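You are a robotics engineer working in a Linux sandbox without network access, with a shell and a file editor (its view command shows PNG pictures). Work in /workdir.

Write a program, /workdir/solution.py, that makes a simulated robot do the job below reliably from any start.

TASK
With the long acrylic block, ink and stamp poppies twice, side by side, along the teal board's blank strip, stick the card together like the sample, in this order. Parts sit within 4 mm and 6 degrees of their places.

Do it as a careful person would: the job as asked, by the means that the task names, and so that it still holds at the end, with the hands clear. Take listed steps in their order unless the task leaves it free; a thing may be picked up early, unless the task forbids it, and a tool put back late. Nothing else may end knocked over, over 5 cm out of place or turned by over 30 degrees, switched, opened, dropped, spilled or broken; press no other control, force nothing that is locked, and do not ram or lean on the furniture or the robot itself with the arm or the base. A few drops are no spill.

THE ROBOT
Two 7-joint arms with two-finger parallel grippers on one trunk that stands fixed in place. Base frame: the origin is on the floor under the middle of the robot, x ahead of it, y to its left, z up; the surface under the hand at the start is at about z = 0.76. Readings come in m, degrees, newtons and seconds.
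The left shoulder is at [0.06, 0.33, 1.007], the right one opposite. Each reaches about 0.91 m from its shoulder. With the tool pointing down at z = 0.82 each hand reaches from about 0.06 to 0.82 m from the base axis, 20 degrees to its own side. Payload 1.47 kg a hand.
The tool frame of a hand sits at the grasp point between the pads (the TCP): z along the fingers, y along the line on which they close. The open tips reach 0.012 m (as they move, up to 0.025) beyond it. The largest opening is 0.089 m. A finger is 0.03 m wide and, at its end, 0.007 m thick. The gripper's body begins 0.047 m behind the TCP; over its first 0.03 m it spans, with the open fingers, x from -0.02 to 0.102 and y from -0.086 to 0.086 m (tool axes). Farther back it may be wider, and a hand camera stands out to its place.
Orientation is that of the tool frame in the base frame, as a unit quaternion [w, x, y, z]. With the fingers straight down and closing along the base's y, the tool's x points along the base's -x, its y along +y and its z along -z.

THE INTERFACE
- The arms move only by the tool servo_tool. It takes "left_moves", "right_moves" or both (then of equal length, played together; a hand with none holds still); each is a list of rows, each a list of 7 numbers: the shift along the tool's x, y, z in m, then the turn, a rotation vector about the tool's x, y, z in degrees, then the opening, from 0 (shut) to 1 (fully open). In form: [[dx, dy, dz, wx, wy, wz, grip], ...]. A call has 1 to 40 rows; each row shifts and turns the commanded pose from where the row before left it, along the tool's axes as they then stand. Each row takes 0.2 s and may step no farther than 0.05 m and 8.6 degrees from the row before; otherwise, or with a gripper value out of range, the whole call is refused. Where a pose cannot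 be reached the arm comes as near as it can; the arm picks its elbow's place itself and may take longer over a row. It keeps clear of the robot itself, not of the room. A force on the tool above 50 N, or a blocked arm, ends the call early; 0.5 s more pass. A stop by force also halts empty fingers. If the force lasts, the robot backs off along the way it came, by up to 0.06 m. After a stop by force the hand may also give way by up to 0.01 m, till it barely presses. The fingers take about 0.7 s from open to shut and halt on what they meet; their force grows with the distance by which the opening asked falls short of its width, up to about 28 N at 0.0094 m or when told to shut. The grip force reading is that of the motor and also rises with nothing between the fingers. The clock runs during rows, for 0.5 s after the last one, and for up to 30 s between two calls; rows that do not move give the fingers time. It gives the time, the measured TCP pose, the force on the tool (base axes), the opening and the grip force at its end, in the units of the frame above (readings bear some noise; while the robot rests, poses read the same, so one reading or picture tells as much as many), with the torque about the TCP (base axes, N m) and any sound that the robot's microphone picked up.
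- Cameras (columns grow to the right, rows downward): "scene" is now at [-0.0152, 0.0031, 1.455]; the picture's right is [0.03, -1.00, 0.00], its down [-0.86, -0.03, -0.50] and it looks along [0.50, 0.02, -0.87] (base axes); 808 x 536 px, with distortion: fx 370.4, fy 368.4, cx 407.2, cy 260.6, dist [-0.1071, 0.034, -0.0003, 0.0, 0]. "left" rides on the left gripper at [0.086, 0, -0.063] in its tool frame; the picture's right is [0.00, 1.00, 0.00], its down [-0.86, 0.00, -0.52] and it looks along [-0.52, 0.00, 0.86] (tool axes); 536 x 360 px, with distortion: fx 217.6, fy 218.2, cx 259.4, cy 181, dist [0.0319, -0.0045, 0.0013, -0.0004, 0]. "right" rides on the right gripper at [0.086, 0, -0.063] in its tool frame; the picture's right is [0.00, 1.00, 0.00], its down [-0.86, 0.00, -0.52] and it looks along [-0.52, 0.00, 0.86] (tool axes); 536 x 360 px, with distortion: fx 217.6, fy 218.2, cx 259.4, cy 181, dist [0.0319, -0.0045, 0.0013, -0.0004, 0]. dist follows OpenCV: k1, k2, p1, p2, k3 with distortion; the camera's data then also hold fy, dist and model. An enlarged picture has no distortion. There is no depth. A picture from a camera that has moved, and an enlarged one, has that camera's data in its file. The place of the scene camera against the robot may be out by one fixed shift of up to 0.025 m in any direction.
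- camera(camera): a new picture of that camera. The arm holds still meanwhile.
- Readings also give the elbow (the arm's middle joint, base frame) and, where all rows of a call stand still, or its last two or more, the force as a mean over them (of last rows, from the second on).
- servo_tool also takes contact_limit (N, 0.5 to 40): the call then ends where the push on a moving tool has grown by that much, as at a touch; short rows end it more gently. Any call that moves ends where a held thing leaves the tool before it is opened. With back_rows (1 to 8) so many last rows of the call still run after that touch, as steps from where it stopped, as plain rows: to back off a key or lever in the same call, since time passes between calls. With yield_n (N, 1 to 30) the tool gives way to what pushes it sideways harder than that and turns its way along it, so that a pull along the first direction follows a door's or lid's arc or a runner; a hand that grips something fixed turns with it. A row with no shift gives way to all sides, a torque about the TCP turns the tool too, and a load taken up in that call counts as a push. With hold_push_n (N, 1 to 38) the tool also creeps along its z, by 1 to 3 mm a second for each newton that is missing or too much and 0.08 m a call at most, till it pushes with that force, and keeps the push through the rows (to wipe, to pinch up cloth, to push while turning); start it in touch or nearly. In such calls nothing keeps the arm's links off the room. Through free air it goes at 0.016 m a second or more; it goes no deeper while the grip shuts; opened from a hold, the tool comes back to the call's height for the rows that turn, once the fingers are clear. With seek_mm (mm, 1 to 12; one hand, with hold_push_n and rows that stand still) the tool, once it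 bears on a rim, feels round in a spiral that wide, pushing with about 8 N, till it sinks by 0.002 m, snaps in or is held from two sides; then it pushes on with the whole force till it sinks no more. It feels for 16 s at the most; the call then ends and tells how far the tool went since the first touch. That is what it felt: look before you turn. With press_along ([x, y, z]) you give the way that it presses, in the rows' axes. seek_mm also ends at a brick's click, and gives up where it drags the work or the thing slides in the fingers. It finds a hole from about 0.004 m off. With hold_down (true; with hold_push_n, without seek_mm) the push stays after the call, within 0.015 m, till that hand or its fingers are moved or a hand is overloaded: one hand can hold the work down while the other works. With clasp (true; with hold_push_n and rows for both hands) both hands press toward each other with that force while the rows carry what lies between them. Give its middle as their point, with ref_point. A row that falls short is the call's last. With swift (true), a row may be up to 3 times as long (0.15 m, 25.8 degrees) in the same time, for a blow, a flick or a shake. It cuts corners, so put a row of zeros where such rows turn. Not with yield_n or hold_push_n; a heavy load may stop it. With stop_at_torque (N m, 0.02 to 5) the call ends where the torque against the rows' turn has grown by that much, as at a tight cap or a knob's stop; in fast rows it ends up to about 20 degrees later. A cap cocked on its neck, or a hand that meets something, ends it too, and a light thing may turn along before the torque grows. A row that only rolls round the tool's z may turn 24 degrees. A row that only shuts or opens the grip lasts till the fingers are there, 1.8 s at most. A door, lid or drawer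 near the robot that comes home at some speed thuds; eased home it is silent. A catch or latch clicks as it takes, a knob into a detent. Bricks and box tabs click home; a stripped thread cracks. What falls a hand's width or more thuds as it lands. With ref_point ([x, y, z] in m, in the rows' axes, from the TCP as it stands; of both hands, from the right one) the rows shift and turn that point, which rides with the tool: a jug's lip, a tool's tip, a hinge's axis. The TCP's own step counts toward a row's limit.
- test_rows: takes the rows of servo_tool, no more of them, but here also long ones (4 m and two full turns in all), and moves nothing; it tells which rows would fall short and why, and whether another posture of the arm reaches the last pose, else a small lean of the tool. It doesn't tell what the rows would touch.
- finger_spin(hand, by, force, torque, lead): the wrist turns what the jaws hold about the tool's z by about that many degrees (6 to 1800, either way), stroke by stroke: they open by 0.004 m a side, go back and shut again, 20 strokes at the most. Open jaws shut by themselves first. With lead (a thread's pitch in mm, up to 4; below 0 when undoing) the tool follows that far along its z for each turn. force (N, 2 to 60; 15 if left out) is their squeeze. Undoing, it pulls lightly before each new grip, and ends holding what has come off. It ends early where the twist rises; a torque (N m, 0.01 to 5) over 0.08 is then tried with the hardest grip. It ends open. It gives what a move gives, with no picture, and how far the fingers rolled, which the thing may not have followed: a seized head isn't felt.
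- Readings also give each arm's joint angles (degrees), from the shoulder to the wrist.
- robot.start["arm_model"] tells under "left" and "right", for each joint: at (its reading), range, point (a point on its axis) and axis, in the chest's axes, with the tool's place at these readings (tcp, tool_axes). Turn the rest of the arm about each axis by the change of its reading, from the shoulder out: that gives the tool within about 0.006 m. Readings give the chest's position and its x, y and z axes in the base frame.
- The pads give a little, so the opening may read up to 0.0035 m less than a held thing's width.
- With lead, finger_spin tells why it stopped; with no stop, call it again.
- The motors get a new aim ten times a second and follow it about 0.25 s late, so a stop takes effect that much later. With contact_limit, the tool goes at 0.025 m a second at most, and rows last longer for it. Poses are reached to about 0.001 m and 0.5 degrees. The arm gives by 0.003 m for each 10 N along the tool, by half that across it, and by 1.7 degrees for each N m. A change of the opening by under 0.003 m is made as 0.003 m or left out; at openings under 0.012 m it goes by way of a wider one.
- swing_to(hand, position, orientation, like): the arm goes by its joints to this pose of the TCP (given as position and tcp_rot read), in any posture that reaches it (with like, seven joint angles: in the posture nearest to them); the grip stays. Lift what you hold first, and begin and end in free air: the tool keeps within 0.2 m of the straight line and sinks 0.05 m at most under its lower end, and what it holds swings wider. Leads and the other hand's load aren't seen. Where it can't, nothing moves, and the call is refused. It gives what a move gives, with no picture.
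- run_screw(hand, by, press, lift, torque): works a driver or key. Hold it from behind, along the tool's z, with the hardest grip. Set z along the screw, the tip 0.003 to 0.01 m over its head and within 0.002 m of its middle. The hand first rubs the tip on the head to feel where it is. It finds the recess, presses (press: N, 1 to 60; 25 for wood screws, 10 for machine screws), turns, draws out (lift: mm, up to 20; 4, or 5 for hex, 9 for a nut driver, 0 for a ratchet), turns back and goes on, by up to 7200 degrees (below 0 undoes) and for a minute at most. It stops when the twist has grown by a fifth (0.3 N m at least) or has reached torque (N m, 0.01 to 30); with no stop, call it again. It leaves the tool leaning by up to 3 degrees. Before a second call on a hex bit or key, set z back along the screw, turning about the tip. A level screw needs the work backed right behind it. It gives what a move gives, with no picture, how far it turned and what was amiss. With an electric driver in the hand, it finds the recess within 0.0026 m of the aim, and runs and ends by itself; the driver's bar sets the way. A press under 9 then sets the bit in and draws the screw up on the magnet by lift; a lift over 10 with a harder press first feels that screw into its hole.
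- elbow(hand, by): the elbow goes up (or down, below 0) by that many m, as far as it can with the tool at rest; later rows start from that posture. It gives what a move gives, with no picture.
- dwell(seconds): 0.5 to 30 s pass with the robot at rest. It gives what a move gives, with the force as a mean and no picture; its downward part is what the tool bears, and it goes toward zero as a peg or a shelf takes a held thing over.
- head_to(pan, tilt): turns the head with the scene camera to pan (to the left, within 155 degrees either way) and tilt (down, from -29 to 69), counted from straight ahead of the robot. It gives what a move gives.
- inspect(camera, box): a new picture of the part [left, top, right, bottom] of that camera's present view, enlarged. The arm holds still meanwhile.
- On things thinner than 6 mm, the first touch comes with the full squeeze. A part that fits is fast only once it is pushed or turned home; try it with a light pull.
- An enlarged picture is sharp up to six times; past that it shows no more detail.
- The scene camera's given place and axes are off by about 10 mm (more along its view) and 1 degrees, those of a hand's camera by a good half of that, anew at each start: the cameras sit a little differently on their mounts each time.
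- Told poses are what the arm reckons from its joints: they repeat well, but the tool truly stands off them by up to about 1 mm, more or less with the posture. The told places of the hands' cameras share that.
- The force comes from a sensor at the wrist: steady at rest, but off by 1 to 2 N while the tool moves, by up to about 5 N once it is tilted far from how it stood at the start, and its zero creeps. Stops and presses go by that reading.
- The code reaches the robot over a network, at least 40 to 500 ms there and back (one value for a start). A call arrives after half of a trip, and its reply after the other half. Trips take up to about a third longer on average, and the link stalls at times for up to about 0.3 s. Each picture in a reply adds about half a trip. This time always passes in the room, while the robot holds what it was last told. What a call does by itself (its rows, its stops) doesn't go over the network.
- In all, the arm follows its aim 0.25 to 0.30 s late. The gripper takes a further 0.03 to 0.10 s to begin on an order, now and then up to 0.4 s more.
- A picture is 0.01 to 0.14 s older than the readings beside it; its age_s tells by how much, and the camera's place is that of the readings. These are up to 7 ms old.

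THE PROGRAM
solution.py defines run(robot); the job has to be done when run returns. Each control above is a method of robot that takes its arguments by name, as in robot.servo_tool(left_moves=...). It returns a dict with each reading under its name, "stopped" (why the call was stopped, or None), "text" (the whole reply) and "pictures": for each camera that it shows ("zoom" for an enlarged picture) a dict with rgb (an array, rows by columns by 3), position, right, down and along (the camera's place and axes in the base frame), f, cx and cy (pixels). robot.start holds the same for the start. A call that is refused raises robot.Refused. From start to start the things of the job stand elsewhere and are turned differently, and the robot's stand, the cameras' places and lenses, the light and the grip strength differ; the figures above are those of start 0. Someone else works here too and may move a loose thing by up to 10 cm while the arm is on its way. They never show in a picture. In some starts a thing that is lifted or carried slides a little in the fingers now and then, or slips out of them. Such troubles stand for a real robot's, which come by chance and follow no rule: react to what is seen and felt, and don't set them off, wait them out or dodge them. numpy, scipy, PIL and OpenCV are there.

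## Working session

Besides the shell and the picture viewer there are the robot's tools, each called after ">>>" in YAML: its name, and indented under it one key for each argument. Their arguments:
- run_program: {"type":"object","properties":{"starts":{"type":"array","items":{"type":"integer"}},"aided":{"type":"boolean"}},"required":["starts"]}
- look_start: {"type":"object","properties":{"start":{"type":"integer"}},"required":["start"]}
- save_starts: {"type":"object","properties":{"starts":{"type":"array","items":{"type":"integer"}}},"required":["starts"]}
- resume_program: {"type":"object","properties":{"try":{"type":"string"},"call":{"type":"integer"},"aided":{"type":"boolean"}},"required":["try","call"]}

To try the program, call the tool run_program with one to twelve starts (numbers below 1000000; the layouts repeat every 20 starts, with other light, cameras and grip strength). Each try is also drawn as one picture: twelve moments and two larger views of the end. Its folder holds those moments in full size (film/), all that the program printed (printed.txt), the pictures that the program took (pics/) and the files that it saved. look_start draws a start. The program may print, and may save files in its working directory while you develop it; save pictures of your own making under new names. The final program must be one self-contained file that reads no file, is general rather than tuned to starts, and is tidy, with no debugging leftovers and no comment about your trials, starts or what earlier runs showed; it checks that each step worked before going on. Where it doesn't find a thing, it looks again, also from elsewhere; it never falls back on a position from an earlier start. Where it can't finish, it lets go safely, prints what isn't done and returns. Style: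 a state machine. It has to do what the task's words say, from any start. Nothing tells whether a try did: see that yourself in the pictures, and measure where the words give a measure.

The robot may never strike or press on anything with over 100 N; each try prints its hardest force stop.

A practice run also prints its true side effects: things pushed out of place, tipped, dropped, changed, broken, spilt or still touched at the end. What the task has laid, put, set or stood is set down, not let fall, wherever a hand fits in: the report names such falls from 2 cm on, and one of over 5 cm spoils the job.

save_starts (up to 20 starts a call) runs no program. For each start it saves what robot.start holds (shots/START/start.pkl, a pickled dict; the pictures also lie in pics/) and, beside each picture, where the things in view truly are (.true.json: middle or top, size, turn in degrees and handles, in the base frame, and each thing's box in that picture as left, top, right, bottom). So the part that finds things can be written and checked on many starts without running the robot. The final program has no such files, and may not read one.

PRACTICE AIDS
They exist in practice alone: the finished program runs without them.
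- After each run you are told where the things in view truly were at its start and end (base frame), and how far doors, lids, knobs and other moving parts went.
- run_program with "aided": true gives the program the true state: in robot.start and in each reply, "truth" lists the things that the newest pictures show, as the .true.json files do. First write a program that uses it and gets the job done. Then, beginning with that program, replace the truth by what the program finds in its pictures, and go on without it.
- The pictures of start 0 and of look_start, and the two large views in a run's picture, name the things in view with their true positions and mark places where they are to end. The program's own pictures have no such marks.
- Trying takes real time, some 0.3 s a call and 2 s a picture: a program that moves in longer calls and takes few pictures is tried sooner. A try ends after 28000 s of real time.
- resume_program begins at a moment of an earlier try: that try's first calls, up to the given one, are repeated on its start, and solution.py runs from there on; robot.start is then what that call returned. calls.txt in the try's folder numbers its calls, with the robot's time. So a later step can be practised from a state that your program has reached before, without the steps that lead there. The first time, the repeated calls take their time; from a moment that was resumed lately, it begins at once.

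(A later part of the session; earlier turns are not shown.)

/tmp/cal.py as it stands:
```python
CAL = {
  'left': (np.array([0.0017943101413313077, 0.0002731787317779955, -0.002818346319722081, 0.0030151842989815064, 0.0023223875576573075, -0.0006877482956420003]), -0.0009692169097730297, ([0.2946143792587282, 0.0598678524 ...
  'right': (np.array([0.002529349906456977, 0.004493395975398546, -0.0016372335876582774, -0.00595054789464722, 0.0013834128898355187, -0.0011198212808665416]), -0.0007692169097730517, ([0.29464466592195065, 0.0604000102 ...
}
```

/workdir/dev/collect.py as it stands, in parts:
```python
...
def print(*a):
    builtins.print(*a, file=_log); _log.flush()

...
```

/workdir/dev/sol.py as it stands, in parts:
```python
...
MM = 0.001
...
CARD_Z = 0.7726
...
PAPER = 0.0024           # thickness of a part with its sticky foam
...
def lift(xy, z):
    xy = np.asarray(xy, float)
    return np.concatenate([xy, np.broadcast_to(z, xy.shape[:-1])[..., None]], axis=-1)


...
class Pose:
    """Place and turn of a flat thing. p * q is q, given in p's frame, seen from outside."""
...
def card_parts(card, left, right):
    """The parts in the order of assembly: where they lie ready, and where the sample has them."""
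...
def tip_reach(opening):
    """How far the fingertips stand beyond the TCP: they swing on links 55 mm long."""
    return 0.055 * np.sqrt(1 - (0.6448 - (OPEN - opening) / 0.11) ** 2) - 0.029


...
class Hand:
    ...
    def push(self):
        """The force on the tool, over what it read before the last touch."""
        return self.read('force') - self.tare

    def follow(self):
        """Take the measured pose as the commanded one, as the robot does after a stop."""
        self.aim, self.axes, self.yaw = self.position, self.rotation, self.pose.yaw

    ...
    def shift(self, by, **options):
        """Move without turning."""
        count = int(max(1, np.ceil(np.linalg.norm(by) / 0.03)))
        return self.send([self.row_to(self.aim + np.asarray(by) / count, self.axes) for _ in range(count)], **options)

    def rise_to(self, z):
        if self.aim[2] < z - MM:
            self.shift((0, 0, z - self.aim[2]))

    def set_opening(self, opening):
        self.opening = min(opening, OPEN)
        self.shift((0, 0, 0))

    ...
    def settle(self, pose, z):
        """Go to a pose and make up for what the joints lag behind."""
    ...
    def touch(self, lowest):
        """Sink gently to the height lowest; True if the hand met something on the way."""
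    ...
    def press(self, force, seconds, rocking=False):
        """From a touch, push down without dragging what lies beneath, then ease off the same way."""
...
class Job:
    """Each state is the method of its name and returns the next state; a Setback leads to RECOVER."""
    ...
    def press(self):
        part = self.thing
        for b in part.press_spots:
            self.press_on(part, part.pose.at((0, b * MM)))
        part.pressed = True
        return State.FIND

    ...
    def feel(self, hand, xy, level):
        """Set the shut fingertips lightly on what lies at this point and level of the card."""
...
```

```bash
cd /workdir; sed -n 421,900p dev/parts/p5_job.py
```

```text
            if self.spot_in(view, thing, middle, 0.2, (thing.base,)):
                return
        raise Setback(f'the {thing.name} is nowhere in sight')

    def spot_in(self, view, thing, middle, reach, supports):
        """Search a wide area of a view, at any turn; True if the thing is there."""
        easel = thing.hand.card.at(EASEL_OUTLINE)
        view.hide(prism(easel, BOARD_Z, EASEL_Z))
        finds = [(*thing.find_in(view, middle, base, reach, 180), base) for base in supports]
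        pose, _, base = max(finds, key=lambda find: find[1])
        if pose is None or depth_in(easel, pose.xy) > -15 * MM:
            return False
        thing.pose, thing.base = pose, base
        return True

    def measure_base(self, thing):
        """Find what a thing lies on: at its true height, views from two sides agree on its place."""
        if thing is self.pad:
            return
        hand, views = thing.hand, []
        for side in (1, -1):
            if self.block.held is not None:
                self.go_beside(thing, 20 * MM * (side - 1))
            else:
                grip = self.best_grip(thing)[0]
                hand.fly(grip * spot(-20, 0) if side < 0 else grip * spot(20, 0), thing.base + 0.12)
            views.append(self.look_for(thing))
        finds = []
        for base in SUPPORTS:
            (first, quality), (second, other) = (thing.find_in(view, thing.pose, base, 0.03, 12) for view in views)
            if first and second:
                finds.append((first.distance(second) / MM - 5 * (quality + other), base, second))
        if finds:
            _, thing.base, thing.pose = min(finds, key=lambda find: find[0])

    def measure_grip(self, thing):
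        """See how a thing sits in the fingers that have just closed on it; their pads set a part's turn."""
        if thing is self.block:
            return self.watch_block()
        hand = thing.hand
        pose, _ = thing.find_in(self.hide_lookalikes(hand.look(), thing), hand.pose * thing.held, thing.base, 8 * MM, 12)
        if pose is not None:
            thing.held = Pose(hand.pose.local(pose.xy), thing.held.yaw)

    def watch_block(self):
        """See how the block sits now; its label's size in the picture tells how far it has slid."""
        hand, block = self.right, self.block
        self.check_held(block)
        view, near = hand.look(), hand.pose * block.held

        def fit(hang):
            return *match(view, self.label_photo, near, hand.position[2] - hang + block.face, 0.014, 6), hang

        best = fit(block.hang)
        for step in (MM, -MM):
            while (other := fit(best[2] + step))[1] > best[1] + 0.002:
                best = other
        if best[1] >= self.label_photo.least:
            block.held, block.hang = hand.pose.inverse() * best[0], best[2]

    def check_held(self, thing):
        if not thing.hand.holding:
            raise Setback(f'the {thing.name} slipped out')

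    def judge_prints(self, view):
        for number, place in enumerate(PRINT_PLACES, 1):
            place = self.strip.pose * place
            found, _ = match(view, self.print_pattern, place, self.strip.base + PAPER, 12 * MM, 8)
            if not found.close_to(place, 4 * MM, 6):
                self.flaws.append(f'print {number} is off its place')

    # ------------------------------------------------------------ planning

    def other_hand(self):
        return self.left if self.thing.hand is self.right else self.right

    def use_for(self, thing):
        """The state that goes on with a thing in the hand."""
        return self.block_step if thing is self.block else State.LAY

    def seen_by(self, hand, part):
        return hand.card * part.hand.card.inverse() * part.pose

    def in_place(self, part, distance, degrees):
        place = part.hand.card * part.place
        return part.pose.close_to(place, distance, degrees if part.symmetry else 180, part.symmetry or 360)

    def opening_for(self, thing):
        return OPEN if thing is self.block else thing.width + 12 * MM

    def look_height(self, thing):
        return max(thing.base, BOARD_Z) + 0.058

    def carry_height(self, thing):
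        return thing.depth + max(BLOCK_CARRY_Z if thing is self.block else PART_CARRY_Z, thing.base + 8 * MM)

    def stuck_outlines(self, hand):
        return [self.seen_by(hand, part).at(part.outline) for part in self.parts if part.pressed]

    def finger_room(self, thing, pose, outlines):
        """How far the fingertips beside a thing stay from these outlines, with the hand at this pose."""
        across = thing.width / 2 / MM + 7
        return min(clearance(pose.at(rectangle(30, 12, (0, side * across))), outlines) for side in (1, -1))

    def best_grip(self, thing):
        """The hand's pose for taking a thing, and the room that its fingers have there."""
        hand = thing.hand
        others = [part for part in self.parts if part is not thing]
        in_the_way = [self.seen_by(hand, part).at(part.outline) for part in others
                      if part.base + part.face > thing.base + MM]
        if thing.base < STAND_Z or thing.failed_grips:
            in_the_way += [(hand.card * part.stand).at((0.75, 0.9) * part.outline) for part in self.parts]
        choices = []
        for grip in thing.grips():
            pose = (thing.pose * grip).turned_towards(162 * hand.sign, 360)
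            if not 35 <= hand.sign * pose.yaw <= 290:
                continue
            room = self.finger_room(thing, pose, in_the_way)
            from_easel = clearance(pose.at(CAMERA_OUTLINE), [hand.card.at(EASEL_OUTLINE)])
            failures = sum(pose.close_to(failed, 12 * MM, 15) for failed in thing.failed_grips)
            merit = (min(room, MM) + 3 * min(from_easel, 6 * MM) - 2 * MM * failures
                     - 0.05 * np.linalg.norm(grip.xy) - 0.002 * MM * abs(pose.yaw - 90 * hand.sign))
            choices.append((merit, pose, room))
        return max(choices, key=lambda choice: choice[0])[1:]

    def aim_for(self, part):
        """The part's place, eased away from the neighbours that are stuck already."""
        hand = part.hand
        place = hand.card * part.place
        if part.beneath:
            return Pose((place.xy + part.beneath.pose.xy) / 2, place.yaw)
        neighbours = self.stuck_outlines(hand)
        changes = [(a, 0, yaw) for a in np.arange(-1.75, 2, 0.25) for yaw in (-1, -0.5, 0, 0.5, 1)]
        poses = [place * spot(*change) for change in sorted(changes, key=lambda change: np.dot((1, 0, 0.3), np.abs(change)))]
        return max(poses, key=lambda pose: round(min(clearance(pose.at(part.outline), neighbours), GAP), 4))

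    def hand_pose(self, thing, pose):
        """Where the hand has to be for the thing in it to have this pose."""
        return (pose * thing.held.inverse()).turned_towards(162 * thing.hand.sign, 360)

    # ------------------------------------------------------------ handling

    def go_beside(self, thing, farther=0.0):
        """With the block in hand, go where the camera sees past it to a thing."""
        hand = self.right
        over = self.hand_pose(self.block, Pose(thing.pose.xy, hand.card.yaw))
        aside = (0.09 if thing is self.pad else 0.07) + farther
        hand.rise_to(self.carry_height(self.block))
        hand.move((Pose(over.at((5 * MM, 0)) + rot2(hand.card.yaw) @ (aside, 0), over.yaw),
                   self.carry_height(self.block)))

    def carry(self, thing, pose):
        """Carry a thing low over a pose."""
        hand, z = thing.hand, self.carry_height(thing)
        hand.rise_to(z)
        goal = self.hand_pose(thing, pose)
        here, there = hand.card.inverse() * hand.pose, hand.card.inverse() * goal
        if thing is not self.block and abs(here.xy[1] - there.xy[1]) > 0.03:
            hand.move(*((hand.card * Pose((LANE, end.xy[1]), end.yaw), z) for end in (here, there)))
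        hand.move((goal, z))

    def bring_block(self, pose, base):
        """Carry the block over a pose, and lower it to base until it is seen to hang just there."""
        hand, block = self.right, self.block
        self.carry(block, pose)
        self.watch_block()
        for _ in range(3):
            hang = block.hang
            hand.settle(self.hand_pose(block, pose), base + block.depth)
            self.watch_block()
            if abs(block.hang - hang) < 1.5 * MM and (hand.pose * block.held).close_to(pose, 1 * MM, 1.5):
                break

    def set_stamp_on(self, pose, level):
        """Lower the stamp straight down until it touches what lies at this pose and level."""
        self.bring_block(pose, level + 6 * MM)
        if not self.right.touch(level + self.block.hang - 4 * MM):
            raise Setback('the stamp met nothing')

    def feel(self, hand, xy, level):
        """Set the shut fingertips lightly on what lies at this point and level of the card."""
        z = level + tip_reach(0)
        if hand.opening > 0:
            hand.set_opening(0)
        hand.settle(Pose(xy, hand.card.yaw + 90 * hand.sign), z + 6 * MM)
        if not hand.touch(z - 3 * MM):
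            raise Setback(f'the fingertips met nothing at the {self.thing.name}')

    def press_on(self, part, xy):
        """Press a point of a part on. Rocking the fingertips peels them off, should the glue have caught them."""
        for _ in range(MOST_PRESSES):
            self.feel(part.hand, xy, part.base + part.thickness)
            part.hand.press(STICK_FORCE, 1.0, rocking=True)
            if self.lift_off(part.hand):
                return
        raise Setback(f'the {part.name} clings to the fingers')

    def lift_off(self, hand):
        """Raise the fingertips a little from a part; True if the marks around them stay down."""
        level, corner = hand.position[2] - tip_reach(0), CARD_OUTLINE.max(axis=0)
        around = np.clip(hand.card.local(hand.pose.xy) + rectangle(70, 70), -corner, corner)
        photo = photo_pattern(hand.look(), around, hand.card, level)
        hand.shift((0, 0, 7 * MM))
        view = hand.look()
        resting, *lifted = (match(view, photo, hand.card, level + rise * MM, 0.7 * MM, 0)[1] for rise in (0, 3, 4.5, 6))
        return resting > max(lifted)

    def release(self, thing, base):
        hand = thing.hand
        thing.pose, thing.base, thing.held = hand.pose * thing.held, base, None
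        hand.set_opening(OPEN if thing is self.block else thing.width + 3 * MM)
        hand.rise_to(self.look_height(thing))


def run(robot):
    Job(robot).run()
```

>>> resume_program:
  try: "044_start12"
  call: 488
  aided: true

```text
start 12: the program ran to its end; ended at 1042 s after 186 calls; force stops 0; side effects: none; picture: runs/045_start12/film.png
truly, at the start (base frame, m): long acrylic block middle [0.533, -0.257, 0.772], turned 44.0 degrees; blank strip middle [0.287, -0.112, 0.78], turned -90.0 degrees; red dotted border middle [0.365, -0.112, 0.78], turned -90.0 degrees; red dotted border middle [0.407, -0.112, 0.78], turned -90.0 degrees; green banner middle [0.403, 0.22, 0.78], turned -90.0 degrees; red paper poppy middle [0.343, 0.258, 0.78], turned -90.0 degrees; orange paper poppy middle [0.343, 0.186, 0.78], turned -90.0 degrees; black poppy centre middle [0.279, 0.258, 0.781], turned -90.0 degrees; black poppy centre middle [0.279, 0.186, 0.781], turned -90.0 degrees; sample card easel middle [0.404, 0.06, 0.831], turned -90.0 degrees; teal layout board middle [0.335, 0.06, 0.769], turned -90.0 degrees; cream card base middle [0.295, 0.06, 0.772], turned -90.0 degrees; black ink pad middle [0.332, -0.272, 0.769], turned -8.0 degrees; dragonfly cling stamp middle [0.645, 0.255, 0.767], turned -79.0 degrees; grid paper middle [0.634, 0.104, 0.763], its own corners [[0.495, 0.321, 0.763], [0.494, -0.111, 0.763], [0.773, -0.112, 0.763], [0.774, 0.32, 0.763]], 100% lying open; poppy field cling stamp middle [0.533, -0.257, 0.762], turned -136.0 degrees
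truly, at the end (base frame, m): long acrylic block middle [0.533, -0.257, 0.772], turned 44.0 degrees; blank strip middle [0.309, 0.06, 0.774], turned -89.0 degrees; red dotted border middle [0.274, 0.06, 0.774], turned -90.0 degrees; red dotted border middle [0.344, 0.061, 0.774], turned -89.0 degrees; red paper poppy middle [0.253, 0.047, 0.774], turned -78.0 degrees; orange paper poppy middle [0.256, 0.008, 0.774], turned -91.0 degrees; black poppy centre middle [0.279, 0.258, 0.781], turned -90.0 degrees; black poppy centre middle [0.279, 0.186, 0.781], turned -90.0 degrees; cream card base middle [0.295, 0.06, 0.772], turned -90.0 degrees; teal layout board middle [0.335, 0.06, 0.769], turned -90.0 degrees; sample card easel middle [0.411, 0.076, 0.831], turned -80.0 degrees; stamp cleaner spray trigger middle [0.498, -0.62, 0.94], turned to -0.0 degrees (shut 0.0, open 20.0); black ink pad middle [0.332, -0.269, 0.769], turned -6.0 degrees; stamp cleaner spray middle [0.525, -0.635, 0.872], turned -30.0 degrees; stamp scrub pad middle [0.545, -0.5, 0.767], turned -93.0 degrees; grid paper middle [0.634, 0.104, 0.763], its own corners [[0.495, 0.321, 0.763], [0.494, -0.111, 0.763], [0.773, -0.112, 0.763], [0.774, 0.32, 0.763]], 100% lying open
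truly, parts that move: plate of the stamping platform turns from 0 (shut) to 108 (open) degrees: -0.2 at the start, -0.2 to -0.2 on the way, -0.2 at the end; stamp cleaner spray trigger turns from 0 (shut) to 20 (open) degrees: -0 at the start, -0 to -0 on the way, -0 at the end
```

```bash
cd /workdir; cat dev/parts/p1_geometry.py dev/parts/p3_things.py; cat dev/wrap.py
```

```text
"""Stamp two poppy prints on the blank strip, then stick the card together like the sample.

Flat things are described in their own frame: axis a points to the top of the finished
card, axis b to its left. Sizes in the drawings are in mm, everything else is in m,
degrees and N. The job itself is the state machine `Job` at the end of the file.
"""
from contextlib import suppress
from dataclasses import dataclass, field
from enum import Enum, auto

import cv2
import numpy as np
from scipy.optimize import least_squares
from scipy.spatial.transform import Rotation

MM = 0.001

# Heights in the base frame. Each hand ties its own readings to them by touching the card.
TABLE_Z = 0.760
LABEL_Z = 0.764          # back of the stamp, seen through the block
BOARD_Z = 0.771
CARD_Z = 0.7726
FELT_Z = 0.778
STAND_Z = 0.7788         # top of the little stands that hold the parts ready
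EASEL_Z = 0.892
TRAVEL_Z = 0.94          # an empty hand clears the easel here
PAPER = 0.0024           # thickness of a part with its sticky foam


# ---------------------------------------------------------------- plane geometry

def rot2(degrees):
    c, s = np.cos(np.radians(degrees)), np.sin(np.radians(degrees))
    return np.array([[c, -s], [s, c]])


def wrap(degrees, period=360.0):
    return (degrees + period / 2) % period - period / 2


def lift(xy, z):
    xy = np.asarray(xy, float)
    return np.concatenate([xy, np.broadcast_to(z, xy.shape[:-1])[..., None]], axis=-1)


def prism(outline, low, high):
    return np.vstack([lift(outline, low), lift(outline, high)])


def rectangle(a, b, centre=(0, 0)):
    return (np.array([[-a, -b], [a, -b], [a, b], [-a, b]]) / 2 + centre) * MM


def circle(radius, centre=(0, 0), degrees=np.arange(0, 360, 10)):
    turn = np.radians(degrees)
    return (radius * np.stack([np.cos(turn), np.sin(turn)], axis=1) + centre) * MM


def depth_in(outline, xy):
    """How far a point lies inside an outline; negative outside."""
    return cv2.pointPolygonTest(np.float32(outline / MM), tuple(float(v) for v in xy / MM), True) * MM


def edge_points(outline, spacing):
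    """Points along an anticlockwise outline, with their outward normals."""
    points, normals = [], []
    for p, q in zip(outline, np.roll(outline, -1, axis=0)):
        length = np.linalg.norm(q - p)
        if length > 0:
            count = max(1, int(length / spacing))
            points += [p + (q - p) * (i + 0.5) / count for i in range(count)]
            normals += [np.array([q[1] - p[1], p[0] - q[0]]) / length] * count
    return np.array(points), np.array(normals)


def clearance(outline, others):
    """The least gap between an outline and others; negative where they overlap."""
    points = np.vstack([outline, edge_points(outline, 2 * MM)[0]])
    return min((-depth_in(other, point) for other in others for point in points), default=1.0)


class Pose:
    """Place and turn of a flat thing. p * q is q, given in p's frame, seen from outside."""

    def __init__(self, xy=(0, 0), yaw=0.0):
        self.xy, self.yaw = np.array(xy, float), float(yaw)

    def at(self, local):
        return self.xy + np.asarray(local, float) @ rot2(self.yaw).T

    def local(self, xy):
        return (np.asarray(xy, float) - self.xy) @ rot2(self.yaw)

    def inverse(self):
        return Pose(self.local((0, 0)), -self.yaw)

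    def __mul__(self, other):
        return Pose(self.at(other.xy), self.yaw + other.yaw)

    def distance(self, other):
        return float(np.linalg.norm(self.xy - other.xy))

    def close_to(self, other, distance, degrees, period=360.0):
        return self.distance(other) <= distance and abs(wrap(self.yaw - other.yaw, period)) <= degrees

    def turned_towards(self, yaw, period):
        """The same pose of a symmetric thing, named by the turn that is nearest to yaw."""
        return Pose(self.xy, yaw + wrap(self.yaw - yaw, period))


def spot(a, b, yaw=0.0):
    return Pose((a * MM, b * MM), yaw)


# ---------------------------------------------------------------- the things of the job

CARD_OUTLINE = rectangle(108, 139.7)
BOARD_OUTLINE = rectangle(210, 510, (40, 0))         # in the card's frame, like the easel
EASEL_OUTLINE = rectangle(72, 152, (109, 0))
BLOCK_OUTLINE = rectangle(59, 148)
STRIP_OUTLINE = rectangle(57, 140)
BORDER_OUTLINE = rectangle(10, 140)
BANNER_OUTLINE = np.array([(-10, -32), (0, -27), (10, -32), (10, 32), (0, 27), (-10, 32)]) * MM
POPPY_OUTLINE = circle(12.6, degrees=np.arange(0, 360, 36))
PETALS_OUTLINE = np.vstack([circle(6.6, rot2(turn) @ (6.7, 0), turn + np.linspace(-72, 72, 9))
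                            for turn in range(0, 360, 72)])
CENTRE_OUTLINE = circle(6)
LABEL_OUTLINE = np.array([(-25, -35), (-16.5, -37.2), (1.5, -38), (17.7, -27.4), (24.7, -9.2),
                          (24.5, 11.3), (18, 26), (2.5, 38), (-25, 35.3)]) * MM
FELT_OUTLINE = rectangle(47, 75)

# The stamp's picture is a line of grass under flowers, given as (a, b, radius).
# The upper flowers are drawn differently on the stamp's label.
GRASS_OUTLINE = rectangle(2, 67, (-22.3, 0))
LOW_FLOWERS = [(-12.1, 24, 3.8), (-11.8, 7.5, 3.8), (-11.8, -6.7, 3.8), (-12, -23.5, 3.8), (-0.4, 30.3, 5.3),
               (-2.8, 15.1, 5), (1.9, 0.2, 6), (-2.7, -14.4, 5), (-0.2, -29.6, 5.3)]
PRINT_FLOWERS = LOW_FLOWERS + [(11, 21.3, 5.8), (16.6, 7.7, 6.2), (16.6, -6.7, 6.2), (11, -20.7, 6.2)]
LABEL_FLOWERS = LOW_FLOWERS + [(11.5, 14.3, 6.5), (16.5, -4, 5.5), (15.7, -17.7, 5), (10.8, -26.7, 4.5)]
PRINT_PLACES = [spot(0, 33.5), spot(0, -33.5)]       # in the strip's frame


def draw_poppies(pattern, flowers, paper, ink):
    for a, b, radius in flowers:
        for size, value in ((radius + 0.3, ink), (radius - 0.3, paper), (0.4 * radius, ink)):
            pattern.paint(circle(size, (a, b)), value)
    pattern.paint(GRASS_OUTLINE, (paper + ink) / 2)
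    return pattern


def label_pattern():
    pattern = Pattern(brightness, LABEL_OUTLINE, 3 * MM, 0.3 * MM, blur=1 * MM, least=0.45)
    pattern.weights, pattern.values = np.maximum(pattern.weights, pattern.inside), 0.3 + 0.7 * pattern.inside
    return draw_poppies(pattern, LABEL_FLOWERS, 1.0, -1.0)


def print_pattern():
    pattern = Pattern(inked, rectangle(48, 66), 3 * MM, 0.3 * MM, blur=0.8 * MM, least=0.4)
    pattern.weights, pattern.values = pattern.inside, np.zeros_like(pattern.values)
    return draw_poppies(pattern, PRINT_FLOWERS, 0.0, 1.0)


def photo_pattern(view, outline, pose, z):
    """The ink marks within an outline, just as they look in this view."""
    pattern = Pattern(inked, 0.95 * outline, 4 * MM, blur=0.7 * MM, least=0.7)
    pattern.values, clear = view.plan(inked, pose, z, pattern.half, pattern.cell)
    pattern.weights = pattern.inside * clear
    return pattern


@dataclass(eq=False)
class Thing:
    """Something flat that a hand has to find."""
    name: str
    hand: 'Hand'
    pattern: Pattern
    outline: np.ndarray
    symmetry: int                # it looks the same again after this turn; 0 if it is round
    pose: Pose                   # where it was last seen or is expected
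    base: float                  # the height that it rests at
    face: float = PAPER          # how far above its base the pattern lies
    thickness: float = PAPER
    place: Pose = None           # where the sample has it, in the card's frame
    beneath: 'Thing' = None      # the part that it goes on, if not on the card itself
    press_spots: tuple = (0,)    # in mm along b
    slack: int = 0               # how far from its middle it may be gripped, in mm along b
    flats: tuple = (0,)          # the directions across which it can be gripped
    stand: Pose = None           # where it lay ready, in the card's frame
    held: Pose = None            # while in the fingers: its pose in the hand's frame ...
    hang: float = 0.0            # ... and how far its base hangs under the TCP
    brushed: bool = False
    pressed: bool = False
    picks: int = 0
    nudges: int = 0
    failed_grips: list = field(default_factory=list)

    @property
    def width(self):
        return np.ptp(self.outline, axis=0).min()

    @property
    def depth(self):
        """How far it or the fingertips that hold it reach under the TCP."""
        return max(self.hang, tip_reach(self.width))

    @property
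    def place_z(self):
        return CARD_Z + (PAPER if self.beneath else 0)

    def find_in(self, view, near, base, reach, turn):
        """Its pose in a view, if it lies within reach and turn of near, and the quality of the match."""
        pose, quality = match(view, self.pattern, near, base + self.face, reach, min(turn, self.symmetry / 2))
        if quality < self.pattern.least:
            return None, quality
        return pose.turned_towards(near.yaw, self.symmetry or 360), quality

    def grips(self):
        """Poses of the hand, in this thing's frame, from which the fingers close across its width."""
        return [spot(0, b, flat + side) for b in range(-self.slack, self.slack + 1, 5)
                for flat in self.flats for side in (90, -90)]


def card_parts(card, left, right):
    """The parts in the order of assembly: where they lie ready, and where the sample has them."""
    def part(name, hand, colour, outline, symmetry, stand, place, looks=None, **details):
        pattern = Pattern(colour, outline if looks is None else looks, 3 * MM, least=0.67)
        return Thing(name, hand, pattern, outline, symmetry, card * stand, STAND_Z, place=place, stand=stand, **details)

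    border = dict(press_spots=(35, -35), slack=60)
    flower = dict(looks=PETALS_OUTLINE, flats=(18, 54, 90, 126, 162))
    poppies = [part('orange poppy', left, orange, POPPY_OUTLINE, 72, spot(48, 126), spot(-40, -52), **flower),
               part('red poppy', left, red, POPPY_OUTLINE, 72, spot(48, 198), spot(-40, -21), **flower)]
    return [
        part('strip', right, white, STRIP_OUTLINE, 180, spot(-8, -172), spot(13.5, 0),
             press_spots=(35, -35), slack=40),
        part('lower border', right, red, BORDER_OUTLINE, 180, spot(70, -172), spot(-20.5, 0), **border),
        part('upper border', right, red, BORDER_OUTLINE, 180, spot(112, -172), spot(47.5, 0), **border),
        *poppies,
        part('banner', left, green, BANNER_OUTLINE, 180, spot(108, 160), spot(-40, 32), slack=25),
        *(part(f"{poppy.name}'s centre", left, black, CENTRE_OUTLINE, 0, spot(-64, 0) * poppy.stand, poppy.place,
               beneath=poppy, thickness=5 * MM, flats=range(0, 180, 15)) for poppy in poppies),
    ]




# ======== development wrapper
import time as _time, pickle as _pickle
_log = open('log.txt', 'w')
def _L(*a):
    print(*a, file=_log); _log.flush()
Pose.__repr__ = lambda s: f'({s.xy[0]*1000:.1f},{s.xy[1]*1000:.1f},{s.yaw:.1f})'
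class _Spy:
    def __init__(s, robot):
        s._r = robot; s.start = robot.start; s.Refused = robot.Refused; s.n = 0; s.pics = 0; s.T = {}; s.clock = 0; s.note(robot.start)
    def note(s, r):
        seen = {}
        for t in r.get('truth', []) or []:
            if t['name'] == 'cream card base': s.card = t
            seen.setdefault(t['name'], []).append((*[round(v * 1000) for v in t['centre']], round(t.get('yaw') or 0), round(t.get('tilt') or 0)))
        for k, vs in seen.items():
            old = s.T.setdefault(k, [])
            for v in vs:
                if not any(np.abs(np.subtract(v, o)).max() < (1 if 'acrylic' not in k and 'pad' not in k else 3) for o in old[-6:]):
                    if any(w in k for w in ('acrylic','blank strip','border','banner','poppy c','paper poppy','easel','teal','cream')) or k=='black ink pad': _L(f'      true {k}: {v}')
                    old.append(v)
    def __getattr__(s, name):
        def call(**kw):
            r = getattr(s._r, name)(**kw); s.n += 1
            s.clock = r.get('clock', s.clock)
            if name in ('camera', 'inspect'): s.pics += 1; _L(f'   pic {s.pics} call {s.n}')
            if r.get('stopped') and 'changed by' not in r['stopped']: _L('   STOP', s.n, r['stopped'])
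            for l in r['text'].split('\n'):
                if 'sound' in l or 'heard' in l or 'microphone' in l: _L('   SOUND', l[:150])
            s.note(r); return r
        return call
def _trace(cls, name, before=None, after=None):
    f = getattr(cls, name)
    def g(self, *a, **k):
        if before: before(self, *a, **k)
        try: r = f(self, *a, **k)
        except Setback as e:
            if before: _L('   SETBACK', name, e)
            raise
        if after: after(self, r, *a, **k)
        return r
    setattr(cls, name, g)
for _s in State:
    if _s is not State.DONE:
        _trace(Job, _s.name.lower(), lambda j, _n=_s.name: _L(f'{_n} {j.to_do[0].name if j.to_do else ""} call {j.robot.n} t {j.robot.clock} cpu {_time.process_time():.0f}'))
_r1 = lambda v: np.round(v, 1).tolist()
_trace(Thing, 'find_in', None, lambda t, r, view, near, base, reach, turn: _L(f'   see {t.name} {r[0]} q {r[1]:.2f} near {near} base {base*1000:.1f}' + (f' card {t.hand.card.inverse()*r[0]}' if r[0] else '')))
_trace(Hand, 'settle', None, lambda h, r, pose, z: _L(f'   settle off {_r1((h.position-lift(pose.xy,z))*1000)} yaw {h.pose.yaw-pose.yaw:.1f} n {h.robot.n} j7 {h.read("joint angles")[6]}'))
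_trace(Hand, 'touch', None, lambda h, r, low: _L(f'   touch {r} at {_r1(h.position*1000)} tip {(h.position[2]-tip_reach(h.read("finger_gap")))*1000:.1f} low {low*1000:.1f} F {_r1(h.read("force")-h.tare)}'))
_trace(Hand, 'set_opening', None, lambda h, r, o: _L(f'   open {o*1000:.1f} gap {h.read("finger_gap")*1000:.1f} gf {h.read("grasp_force")} at {_r1(h.position*1000)} F {h.read("force").tolist()}'))
_trace(Job, 'calibrate_hand', None, lambda j, r, h: _L(f'   cal {h.side} {h.card} level {h.level*1000:.1f} fix {_r1(h.fix*1000)}'))
_held = lambda j, r, t=None: (t := t or j.block) and _L(f'   held {t.held} hang {t.hang*1000:.1f} gap {t.hand.read("finger_gap")*1000:.1f} gf {t.hand.read("grasp_force")}')
_trace(Job, 'measure_grip', None, _held); _trace(Job, 'watch_block', None, _held)
_trace(Job, 'aim_for', None, lambda j, r, t: _L(f'   aim {t.hand.card.inverse()*r}'))
_press = Hand.press
def _p(h, force, seconds, rocking=False):
    send, p0, out = h.send, h.position, []
    def s2(rows, **k):
        r = send(rows, **k); out.append(f'{_r1((h.position-p0)*1000)}{_r1(h.read("force")-h.tare)}'); return r
    h.send = s2
    try: _press(h, force, seconds, rocking)
    finally: del h.send; _L('   press', len(out), ' '.join(out[-2:]).replace(', ', ','))
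Hand.press = _p
_match = match
def match(view, pattern, near, z, reach, turn):
    r = _match(view, pattern, near, z, reach, turn)
    if pattern.colour in (pale, teal) or pattern.least == 0.4: _L(f'   match {pattern.colour.__name__} {r[0]} rel {near.inverse()*r[0]} q {r[1]:.2f}')
    if turn == 0 and reach < MM: _L(f'   lift {z*1000:.1f} q {r[1]:.2f}')
    return r
_trace(Job, 'lift_off', None, lambda j, r, h: r or _L('   CLING'))
def _final(job, robot):
    if 'truth' not in robot.start: return
    r = job.robot.camera(camera='scene'); c = job.robot.card; card = Pose(c['centre'][:2], c['yaw'] + 90); out = []
    goals = {'blank strip': [(13.5, 0)], 'red dotted border': [(47.5, 0), (-20.5, 0)], 'green banner': [(-40, 32)], 'red paper poppy': [(-40, -21)],
             'orange paper poppy': [(-40, -52)], 'black poppy centre': [(-40, -21), (-40, -52)]}
    for t in r['truth']:
        if t['name'] in goals:
            p = card.local(t['centre'][:2]) * 1000; g = min(goals[t['name']], key=lambda g: np.linalg.norm(p - g))
            out.append(f"{t['name'].split()[0][:3]}{t['name'].split()[-1][:3]} {p[0]-g[0]:.0f},{p[1]-g[1]:.0f},{t['yaw']-c['yaw']:.0f},z{t['centre'][2]*1000-772:.0f}")
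    _L('FINAL card', c['centre'], c['yaw'], '|', ' | '.join(out))
def run(robot):
    job = Job(_Spy(robot))
    try: job.run()
    finally:
        try: _final(job, robot)
        except Exception as e: _L('no final', repr(e))
        _L('END', job.robot.n, job.robot.pics, job.robot.clock)
        _pickle.dump({h.side: (h.fix, h.level, h.card and (h.card.xy, h.card.yaw)) for h in (job.left, job.right)}, open('cal.pkl', 'wb'))
_fit = fit_card
def fit_card(view, near):
    r = _fit(view, near); _L(f'   cardfit {r} rel {r and near.inverse()*r}'); return r
_find = Job.find
def _f(j):
    r = _find(j); t = j.thing
    if t.place is not None and t.base < STAND_Z - MM:
        o = [j.seen_by(t.hand, p).at(p.outline) for p in j.parts if p.pressed and p is not t and p is not t.beneath and not p.beneath]
        _L(f'   LAID {t.name} pressed {t.pressed} err {(t.hand.card*t.place).inverse()*t.pose} gap {clearance(t.pose.at(t.outline), o)*1000:.1f}')
    return r
Job.find = _f
```

```bash
cd /workdir; cat runs/045_start12/exp.txt; grep -n "easel" runs/044_start12/log.txt | head -20; grep -n "easel" runs/040_start*/log.txt | head -40
```

```text
extra 0.25 F 0.5 0.4 [ 0.1 -0.9  2. ] hand [-0.1  4.   0.1] poppy [0 1 0 0] card [0 0 0 0]
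extra 0.25 F 1.0 0.6 [-0.1 -0.2  0.3] hand [-0.8 -3.2 -0.2] poppy [-1 -1  0  0] card [-1  0  0  0]
extra 0.5 F 0.7 0.4 [-0.2 -1.4  2.4] hand [0.1 3.6 0. ] poppy [0 1 0 0] card [0 0 0 0]
extra 0.5 F 1.0 0.8 [0.4 1.3 3.2] hand [-0.1 -3.5 -0.3] poppy [ 1 -1  0  0] card [1 0 0 0]
extra 0.75 F 0.7 2.8 [ 0.  -1.7  3. ] hand [ 0.4  3.7 -0.1] poppy [0 1 0 0] card [0 0 0 0]
extra 0.75 F 0.8 2.0 [0.  3.3 4.9] hand [-0.2 -2.2  0. ] poppy [-1 -1  0  0] card [-1  0  0  0]
extra 1.0 F 0.7 2.7 [-0.1 -2.   2.8] hand [ 0.2  3.9 -0.1] poppy [1 1 0 0] card [0 0 0 0]
extra 1.0 F 0.7 2.8 [-0.1  2.2  3.7] hand [ 0.  -3.5 -0.2] poppy [ 0 -1  0  0] card [0 0 0 0]
extra 1.3 F 0.4 2.2 [ 0.2 -1.9  2.6] hand [-0.8  2.9 -0.2] poppy [-1  1  0  0] card [-1  0  0  0]
extra 1.3 F 0.7 2.3 [0.2 2.7 5.1] hand [ 0.3 -1.2  0. ] poppy [ 1 -1  0  0] card [1 0 0 0]
extra 1.6 F 0.6 5.1 [-0.5 -1.8  3.7] hand [ 0.1  2.3 -0.1] poppy [0 1 0 0] card [0 0 0 0]
extra 1.6 F 0.8 4.3 [0.2 3.3 5.9] hand [ 0.6 -2.6 -0.1] poppy [ 0 -1  0  0] card [0 0 0 0]
PRESS poppy [0 1 0 0] card [0 0 0 0]
extra 0.75 F 0.8 2.2 [ 0.  -0.4  2.5] hand [-0.3  4.8 -0.4] poppy [0 2 0 0] card [0 0 0 0]
extra 0.75 F 0.4 2.2 [0.  1.3 2.8] hand [-0.3 -1.4  0.2] poppy [ 0 -1  0  0] card [-1  0  0  0]
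PRESS poppy [0 1 0 0] card [0 0 0 0]
extra 0.75 F 0.7 2.4 [ 0.  -1.7  3.3] hand [-1.2  4.1 -0.2] poppy [0 0 0 0] card [0 0 0 0]
extra 0.75 F 1.0 2.3 [1.  3.2 4.9] hand [-0.1 -1.3 -0.1] poppy [ 0 -1  0  0] card [0 0 0 0]
PRESS poppy [0 1 0 0] card [0 0 0 0]
extra 0.75 F 0.5 2.7 [ 0.5 -0.3  1.5] hand [0.1 3.8 0.1] poppy [0 2 0 0] card [0 0 0 0]
extra 0.75 F 0.7 2.2 [0.5 2.8 4.7] hand [ 0.1 -2.1 -0.2] poppy [ 0 -1  0  0] card [0 0 0 0]
PRESS poppy [0 1 0 0] card [-1  0  0  0]
extra 0.75 F 0.9 2.4 [-0.2 -1.2  3.7] hand [-0.4  4.7 -0.1] poppy [0 3 0 0] card [1 0 0 0]
extra 0.75 F 0.6 2.8 [-0.3  1.8  3.2] hand [ 0.3 -3.5 -0.2] poppy [ 0 -1  0  0] card [0 0 0 0]
12:      true sample card easel: (404, 60, 831, -90, 0)
101:      true sample card easel: (403, 60, 831, -90, 0)
132:      true sample card easel: (411, 78, 831, -79, 0)
1457:      true sample card easel: (407, 72, 831, -76, 0)
runs/040_start0/log.txt:11:      true sample card easel: (404, 60, 831, -90, 0)
runs/040_start0/log.txt:352:      true sample card easel: (403, 60, 831, -90, 0)
runs/040_start0/log.txt:495:      true sample card easel: (402, 60, 831, -90, 0)
runs/040_start0/log.txt:630:      true sample card easel: (401, 60, 831, -90, 0)
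runs/040_start0/log.txt:694:      true sample card easel: (400, 60, 831, -90, 0)
runs/040_start1/log.txt:10:      true sample card easel: (404, 10, 831, -90, 0)
runs/040_start1/log.txt:254:      true sample card easel: (403, 10, 831, -90, 0)
runs/040_start1/log.txt:514:      true sample card easel: (402, 10, 831, -90, 0)
runs/040_start12/log.txt:10:      true sample card easel: (404, 60, 831, -90, 0)
runs/040_start12/log.txt:466:      true sample card easel: (403, 60, 831, -90, 0)
runs/040_start3/log.txt:10:      true sample card easel: (554, 160, 831, -90, 0)
runs/040_start3/log.txt:325:      true sample card easel: (553, 160, 831, -90, 0)
runs/040_start3/log.txt:634:      true sample card easel: (552, 160, 831, -90, 0)
runs/040_start4/log.txt:10:      true sample card easel: (404, 110, 831, -90, 0)
runs/040_start4/log.txt:585:      true sample card easel: (416, 117, 831, -100, 0)
runs/040_start5/log.txt:10:      true sample card easel: (554, 110, 831, -90, 0)
runs/040_start5/log.txt:652:      true sample card easel: (555, 110, 831, -90, 0)
runs/040_start6/log.txt:10:      true sample card easel: (404, 10, 831, -90, 0)
runs/040_start6/log.txt:348:      true sample card easel: (418, 13, 831, -85, 0)
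runs/040_start7/log.txt:10:      true sample card easel: (454, 60, 831, -90, 0)
runs/040_start7/log.txt:288:      true sample card easel: (453, 60, 831, -90, 0)
runs/040_start7/log.txt:469:      true sample card easel: (452, 60, 831, -90, 0)
runs/040_start7/log.txt:668:      true sample card easel: (451, 60, 831, -90, 0)
```

```bash
cd /workdir; sed -n 112,140p runs/044_start12/log.txt | cut -c1-200; echo ------; sed -n 330,352p runs/040_start6/log.txt | cut -c1-200; echo -----; sed -n 565,588p runs/040_start4/log.txt | cut -c1-200
```

```text
   cardfit (295.9,59.7,-0.2) rel (0.9,-0.4,-0.1)
   aim (48.7,0.0,0.5)
      true red dotted border: (348, 62, 787, -87, 0)
      true red dotted border: (273, 60, 774, -90, 0)
      true red dotted border: (347, 62, 787, -87, 0)
      true red dotted border: (347, 63, 788, -87, 0)
      true red dotted border: (348, 62, 788, -87, 1)
   settle off [-0.3, -0.6, -1.0] yaw -0.1 n 101 j7 116.2
      true red dotted border: (348, 62, 784, -87, 0)
   touch False at [347.6, 62.4, 801.8] tip 775.9 low 801.4 F [0.2, -0.5, 0.5]
      true red dotted border: (347, 62, 774, -87, 0)
   open 13.0 gap 12.7 gf 0.1 at [347.6, 62.3, 801.8] F [0.1, 0.2, 0.2]
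FIND upper border call 104 t 555.4 cpu 5
   pic 14 call 107
   see upper border (348.2,62.1,3.0) q 0.97 near (347.6,62.4,2.8) base 772.6 card (52.3,2.5,3.2)
   cardfit (295.7,59.8,-0.1) rel (-0.3,0.1,0.0)
   LAID upper border pressed False err (5.0,2.3,3.1) gap 2.9
NUDGE upper border call 107 t 559.3 cpu 6
   aim (48.8,-0.0,0.5)
   open 0.0 gap 0.0 gf 22.8 at [349.1, 38.0, 830.9] F [0.2, 0.5, 0.0]
      true sample card easel: (411, 78, 831, -79, 0)
   settle off [-0.3, -0.2, -0.4] yaw 0.2 n 112 j7 -50.2
      true red dotted border: (348, 62, 774, -87, 0)
      true red dotted border: (273, 60, 774, -90, 0)
   touch True at [351.5, 2.1, 799.4] tip 774.1 low 797.3 F [0.1, 0.3, -0.1]
      true red dotted border: (346, 61, 774, -89, 1)
   pic 15 call 117
      true red dotted border: (345, 61, 774, -89, 1)
      true red dotted border: (345, 61, 774, -89, 0)
------
   pic 66 call 319
      true red dotted border: (272, 10, 774, -90, 0)
   cardfit (296.5,9.1,-0.3) rel (0.3,0.6,0.1)
   aim (49.5,0.0,0.0)
   aim (49.5,0.0,0.0)
      true red dotted border: (345, 9, 787, -90, 0)
   settle off [-0.5, -0.3, 0.1] yaw 0.2 n 324 j7 154.2
      true red dotted border: (345, 9, 782, -90, 0)
   touch False at [345.1, 7.9, 801.0] tip 775.1 low 801.4 F [0.0, -0.1, 0.1]
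      true red dotted border: (346, 9, 774, -90, 0)
   open 13.0 gap 12.7 gf 0.2 at [345.4, 7.9, 801.1] F [0.5, 0.1, 0.4]
FIND upper border call 327 t 393.0 cpu 31
   pic 67 call 329
   see upper border (346.2,7.9,-0.1) q 0.97 near (345.6,8.5,-0.1) base 772.6 card (49.7,-1.0,0.1)
   cardfit (296.0,8.8,-0.2) rel (-0.5,-0.4,0.0)
   LAID upper border pressed False err (2.7,-0.6,0.1) gap 2.4
PRESS upper border call 329 t 394.4 cpu 32
   open 0.0 gap 0.0 gf 22.8 at [346.4, -11.9, 830.2] F [0.3, 0.5, 0.1]
      true sample card easel: (418, 13, 831, -85, 0)
   settle off [-0.0, -0.0, 0.2] yaw 0.1 n 335 j7 -2.3
   touch True at [346.4, 42.7, 800.4] tip 775.1 low 797.3 F [0.0, 0.1, 0.7]
   press 5 [0.0,0.1,-0.2][-1.3,-1.8,9.0] [0.1,0.2,0.0][0.1,-0.1,0.7]
   pic 68 call 343
-----
   see lower border None q 0.54 near (373.4,229.8,13.1) base 771.0
   see lower border (400.1,214.2,19.0) q 0.88 near (373.4,229.8,13.1) base 772.6 card (105.1,103.0,18.6)
   see lower border None q 0.54 near (373.4,229.8,13.1) base 772.6
   see lower border (400.1,213.9,19.0) q 0.86 near (373.4,229.8,13.1) base 775.0 card (105.1,102.7,18.6)
   see lower border None q 0.55 near (373.4,229.8,13.1) base 775.0
   see lower border (394.6,228.5,19.0) q 0.87 near (373.4,229.8,13.1) base 778.8 card (99.6,117.3,18.6)
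   see lower border None q 0.56 near (373.4,229.8,13.1) base 778.8
   see lower border (393.8,229.9,19.1) q 0.86 near (373.4,229.8,13.1) base 781.2 card (98.9,118.7,18.7)
   see lower border None q 0.56 near (373.4,229.8,13.1) base 781.2
   SETBACK find the lower border is not seen clearly
RECOVER lower border call 493 t 702.4 cpu 83
      true red dotted border: (378, 274, 907, -71, 77)
      true red dotted border: (387, 293, 906, -84, 75)
   pic 103 call 496
      true red dotted border: (388, 293, 907, -84, 79)
      true red dotted border: (407, -62, 780, -90, 0)
   see lower border (411.4,210.9,6.5) q 0.68 near (373.4,229.8,13.1) base 760.0 card (116.3,99.6,6.1)
   see lower border None q 0.63 near (373.4,229.8,13.1) base 772.6
   see lower border None q 0.60 near (373.4,229.8,13.1) base 778.8
      true red dotted border: (428, 217, 823, -74, 118)
      true sample card easel: (416, 117, 831, -100, 0)
   pic 104 call 498
      true red dotted border: (428, 217, 822, -75, 117)
      true red dotted border: (432, 186, 865, -46, 99)
```

```bash
cd /workdir; cat dev/mkexp.sh; cat > dev/exp10.py <<'EOF'

def tr(r, w):
    t = [t for t in r.get('truth', []) if w in t['name']]
    return np.array([*(round(v*1000) for v in t[0]['centre']), round(t[0].get('yaw'))]) if t else np.zeros(4)
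def run(robot):
    job = Job(robot); h = job.left
    h.fix, h.level, card = CAL['left']; h.card = Pose(*card)
    h.yaw = 80; h.follow()
    out = open('exp.txt', 'w')
    def log(*a): print(*a, file=out, flush=True)
    t = card_parts(h.card, h, h)[4]; job.to_do = [t]
    log([ (t['name'], t['centre'], t.get('yaw'), [k for k in t]) for t in robot.camera(camera='left')['truth'] if 'poppy' in t['name']])
    def side(name, d, dist=7, yaw=90):
        d = np.array(d, float)
        h.rise_to(0.83); h.reading = robot.camera(camera='left')
        p0, c0 = tr(h.reading, name), tr(h.reading, 'cream')
        xy = p0[:2] * MM - d * (13 + 9 + 2) * MM
        z = CARD_Z + tip_reach(0)
        h.set_opening(0); h.settle(Pose(xy, yaw), z + 6 * MM)
        got = h.touch(z + 0.8 * MM)
        log(name, 'at', p0, 'down', got, np.round(h.position * 1000, 1), h.push)
        for k in range(dist):
            r = h.shift(lift(d * 1.5 * MM, 0))
            log('  ', k, np.round(h.position * 1000, 1), np.round(h.push, 1), tr(h.reading, name) - p0, tr(h.reading, 'cream') - c0)
            if np.linalg.norm(h.push[:2]) > 5: break
        h.shift(lift(-d * 4 * MM, 0)); h.shift((0, 0, 0.01))
        log('  after', tr(h.reading, name) - p0, tr(h.reading, 'cream') - c0)
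    side('orange paper', (0, 1))
    side('red paper', (0, -1))
    xy = tr(h.reading, 'red paper')[:2] * MM
    job.feel(h, xy, CARD_Z + PAPER); h.press(9, 1.0); h.shift((0, 0, 7 * MM)); log('plain press')
    side('red paper', (0, -1))
    xy = tr(h.reading, 'red paper')[:2] * MM
    job.feel(h, xy, CARD_Z + PAPER); h.press(20, 3.0); h.shift((0, 0, 7 * MM)); log('hard press')
    side('red paper', (0, -1))
EOF
dev/mkexp.sh runs/040_start12 dev/exp10.py
```

```text
#!/bin/bash
# mkexp.sh runs/NNN_startK exp.py
cd /workdir
cat dev/parts/p[1-5]_*.py > dev/sol.py
python3 - "$1" > /tmp/cal.py <<'PY'
import pickle,sys,numpy as np
c=pickle.load(open(sys.argv[1]+'/cal.pkl','rb'))
print('CAL = {')
for k,(f,l,card) in c.items(): print(f'  {k!r}: (np.array({f.tolist()}), {float(l)}, ({card[0].tolist()}, {card[1]})),')
print('}')
PY
cat dev/sol.py /tmp/cal.py "$2" > solution.py
```

>>> resume_program:
  try: "044_start12"
  call: 488
  aided: true

```text
start 12: the program crashed; ended at 828 s after 41 calls; force stops 0; side effects: none; picture: runs/046_start12/film.png
truly, at the start (base frame, m): long acrylic block middle [0.533, -0.257, 0.772], turned 44.0 degrees; blank strip middle [0.287, -0.112, 0.78], turned -90.0 degrees; red dotted border middle [0.365, -0.112, 0.78], turned -90.0 degrees; red dotted border middle [0.407, -0.112, 0.78], turned -90.0 degrees; green banner middle [0.403, 0.22, 0.78], turned -90.0 degrees; red paper poppy middle [0.343, 0.258, 0.78], turned -90.0 degrees; orange paper poppy middle [0.343, 0.186, 0.78], turned -90.0 degrees; black poppy centre middle [0.279, 0.258, 0.781], turned -90.0 degrees; black poppy centre middle [0.279, 0.186, 0.781], turned -90.0 degrees; sample card easel middle [0.404, 0.06, 0.831], turned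 -90.0 degrees; teal layout board middle [0.335, 0.06, 0.769], turned -90.0 degrees; cream card base middle [0.295, 0.06, 0.772], turned -90.0 degrees; black ink pad middle [0.332, -0.272, 0.769], turned -8.0 degrees; dragonfly cling stamp middle [0.645, 0.255, 0.767], turned -79.0 degrees; grid paper middle [0.634, 0.104, 0.763], its own corners [[0.495, 0.321, 0.763], [0.494, -0.111, 0.763], [0.773, -0.112, 0.763], [0.774, 0.32, 0.763]], 100% lying open; poppy field cling stamp middle [0.533, -0.257, 0.762], turned -136.0 degrees
truly, at the end (base frame, m): long acrylic block middle [0.533, -0.257, 0.772], turned 44.0 degrees; blank strip middle [0.309, 0.06, 0.774], turned -89.0 degrees; red dotted border middle [0.274, 0.06, 0.774], turned -90.0 degrees; red dotted border middle [0.344, 0.061, 0.774], turned -89.0 degrees; green banner middle [0.403, 0.22, 0.78], turned -90.0 degrees; red paper poppy middle [0.254, 0.041, 0.774], turned -78.0 degrees; orange paper poppy middle [0.256, 0.008, 0.774], turned -91.0 degrees; black poppy centre middle [0.279, 0.258, 0.781], turned -90.0 degrees; black poppy centre middle [0.279, 0.186, 0.781], turned -90.0 degrees; stamp cleaner spray trigger middle [0.498, -0.62, 0.94], turned to -0.0 degrees (shut 0.0, open 20.0); cream card base middle [0.295, 0.06, 0.772], turned -90.0 degrees; stamp cleaner spray middle [0.525, -0.635, 0.872], turned -30.0 degrees; teal layout board middle [0.335, 0.06, 0.769], turned -90.0 degrees; stamp scrub pad middle [0.545, -0.5, 0.767], turned -93.0 degrees; black ink pad middle [0.332, -0.269, 0.769], turned -6.0 degrees; sample card easel middle [0.411, 0.076, 0.831], turned -80.0 degrees
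truly, parts that move: stamp cleaner spray trigger turns from 0 (shut) to 20 (open) degrees: -0 at the start, -0 to -0 on the way, -0 at the end
Traceback (most recent call last):
  File "solution.py", line 1347, in run
    job.feel(h, xy, CARD_Z + PAPER); h.press(9, 1.0); h.shift((0, 0, 7 * MM)); log('plain press')
    ~~~~~~~~^^^^^^^^^^^^^^^^^^^^^^^
  File "solution.py", line 1283, in feel
    raise Setback(f'the fingertips met nothing at the {self.thing.name}')
<run_path>.Setback: the fingertips met nothing at the red poppy
```

```bash
cd /workdir; cat runs/046_start12/exp.txt
```

```text
[('red paper poppy', [0.254, 0.042, 0.774], -78.0, ['name', 'centre', 'size', 'yaw', 'tilt', 'foot_top_z']), ('orange paper poppy', [0.256, 0.009, 0.774], -91.0, ['name', 'centre', 'size', 'yaw', 'tilt', 'foot_top_z']), ('black poppy centre', [0.279, 0.258, 0.781], -90.0, ['name', 'centre', 'size', 'yaw', 'tilt', 'foot_top_z']), ('black poppy centre', [0.279, 0.186, 0.781], -90.0, ['name', 'centre', 'size', 'yaw', 'tilt', 'foot_top_z'])]
orange paper at [256   9 774 -91] down True [255.3 -14.8 800.3] [ 0.2 -0.2  0. ]
   0 [255.4 -13.8 800.3] [ 0.1 -0.1 -0.4] [0 0 0 0] [1 0 0 0]
   1 [255.2 -11.6 800.3] [ 0.  -0.1 -0.1] [0 0 0 0] [1 0 0 0]
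   2 [256.2 -10.6 800.5] [ 0.2  0.  -0.2] [0 0 0 0] [1 0 0 0]
   3 [255.8  -8.5 800.5] [ 0.2 -0.1  0. ] [0 0 0 0] [1 0 0 0]
   4 [255.8  -7.5 800.5] [ 0.3  0.1 -0.4] [0 0 0 0] [1 0 0 0]
   5 [255.6  -5.7 800.4] [ 0.1  0.  -0.2] [0 0 0 0] [1 0 0 0]
   6 [255.6  -4.7 800.2] [0.1 0.1 0. ] [0 0 0 0] [1 0 0 0]
  after [ 0 -1  0  0] [1 0 0 0]
red paper at [0. 0. 0. 0.] down False [  0.   23.9 798.3] [-0.1  0.   0.2]
   0 [ -0.   22.9 798.4] [-0.1 -0.1  0.1] [0. 0. 0. 0.] [0 0 0 0]
   1 [2.000e-01 2.080e+01 7.985e+02] [-0.1  0.   0.1] [0. 0. 0. 0.] [0 0 0 0]
   2 [1.000e-01 1.970e+01 7.986e+02] [ 0.   0.1 -0.1] [0. 0. 0. 0.] [0 0 0 0]
   3 [5.000e-01 1.740e+01 7.985e+02] [-0.1  0.2 -0.4] [0. 0. 0. 0.] [0 0 0 0]
   4 [5.000e-01 1.660e+01 7.985e+02] [0.2 0.  0.2] [0. 0. 0. 0.] [0 0 0 0]
   5 [-5.000e-01  1.550e+01  7.984e+02] [-0.1  0.  -0.1] [0. 0. 0. 0.] [0 0 0 0]
   6 [-1.000e-01  1.330e+01  7.983e+02] [ 0.1  0.  -0.1] [0. 0. 0. 0.] [0 0 0 0]
  after [0. 0. 0. 0.] [0 0 0 0]
```

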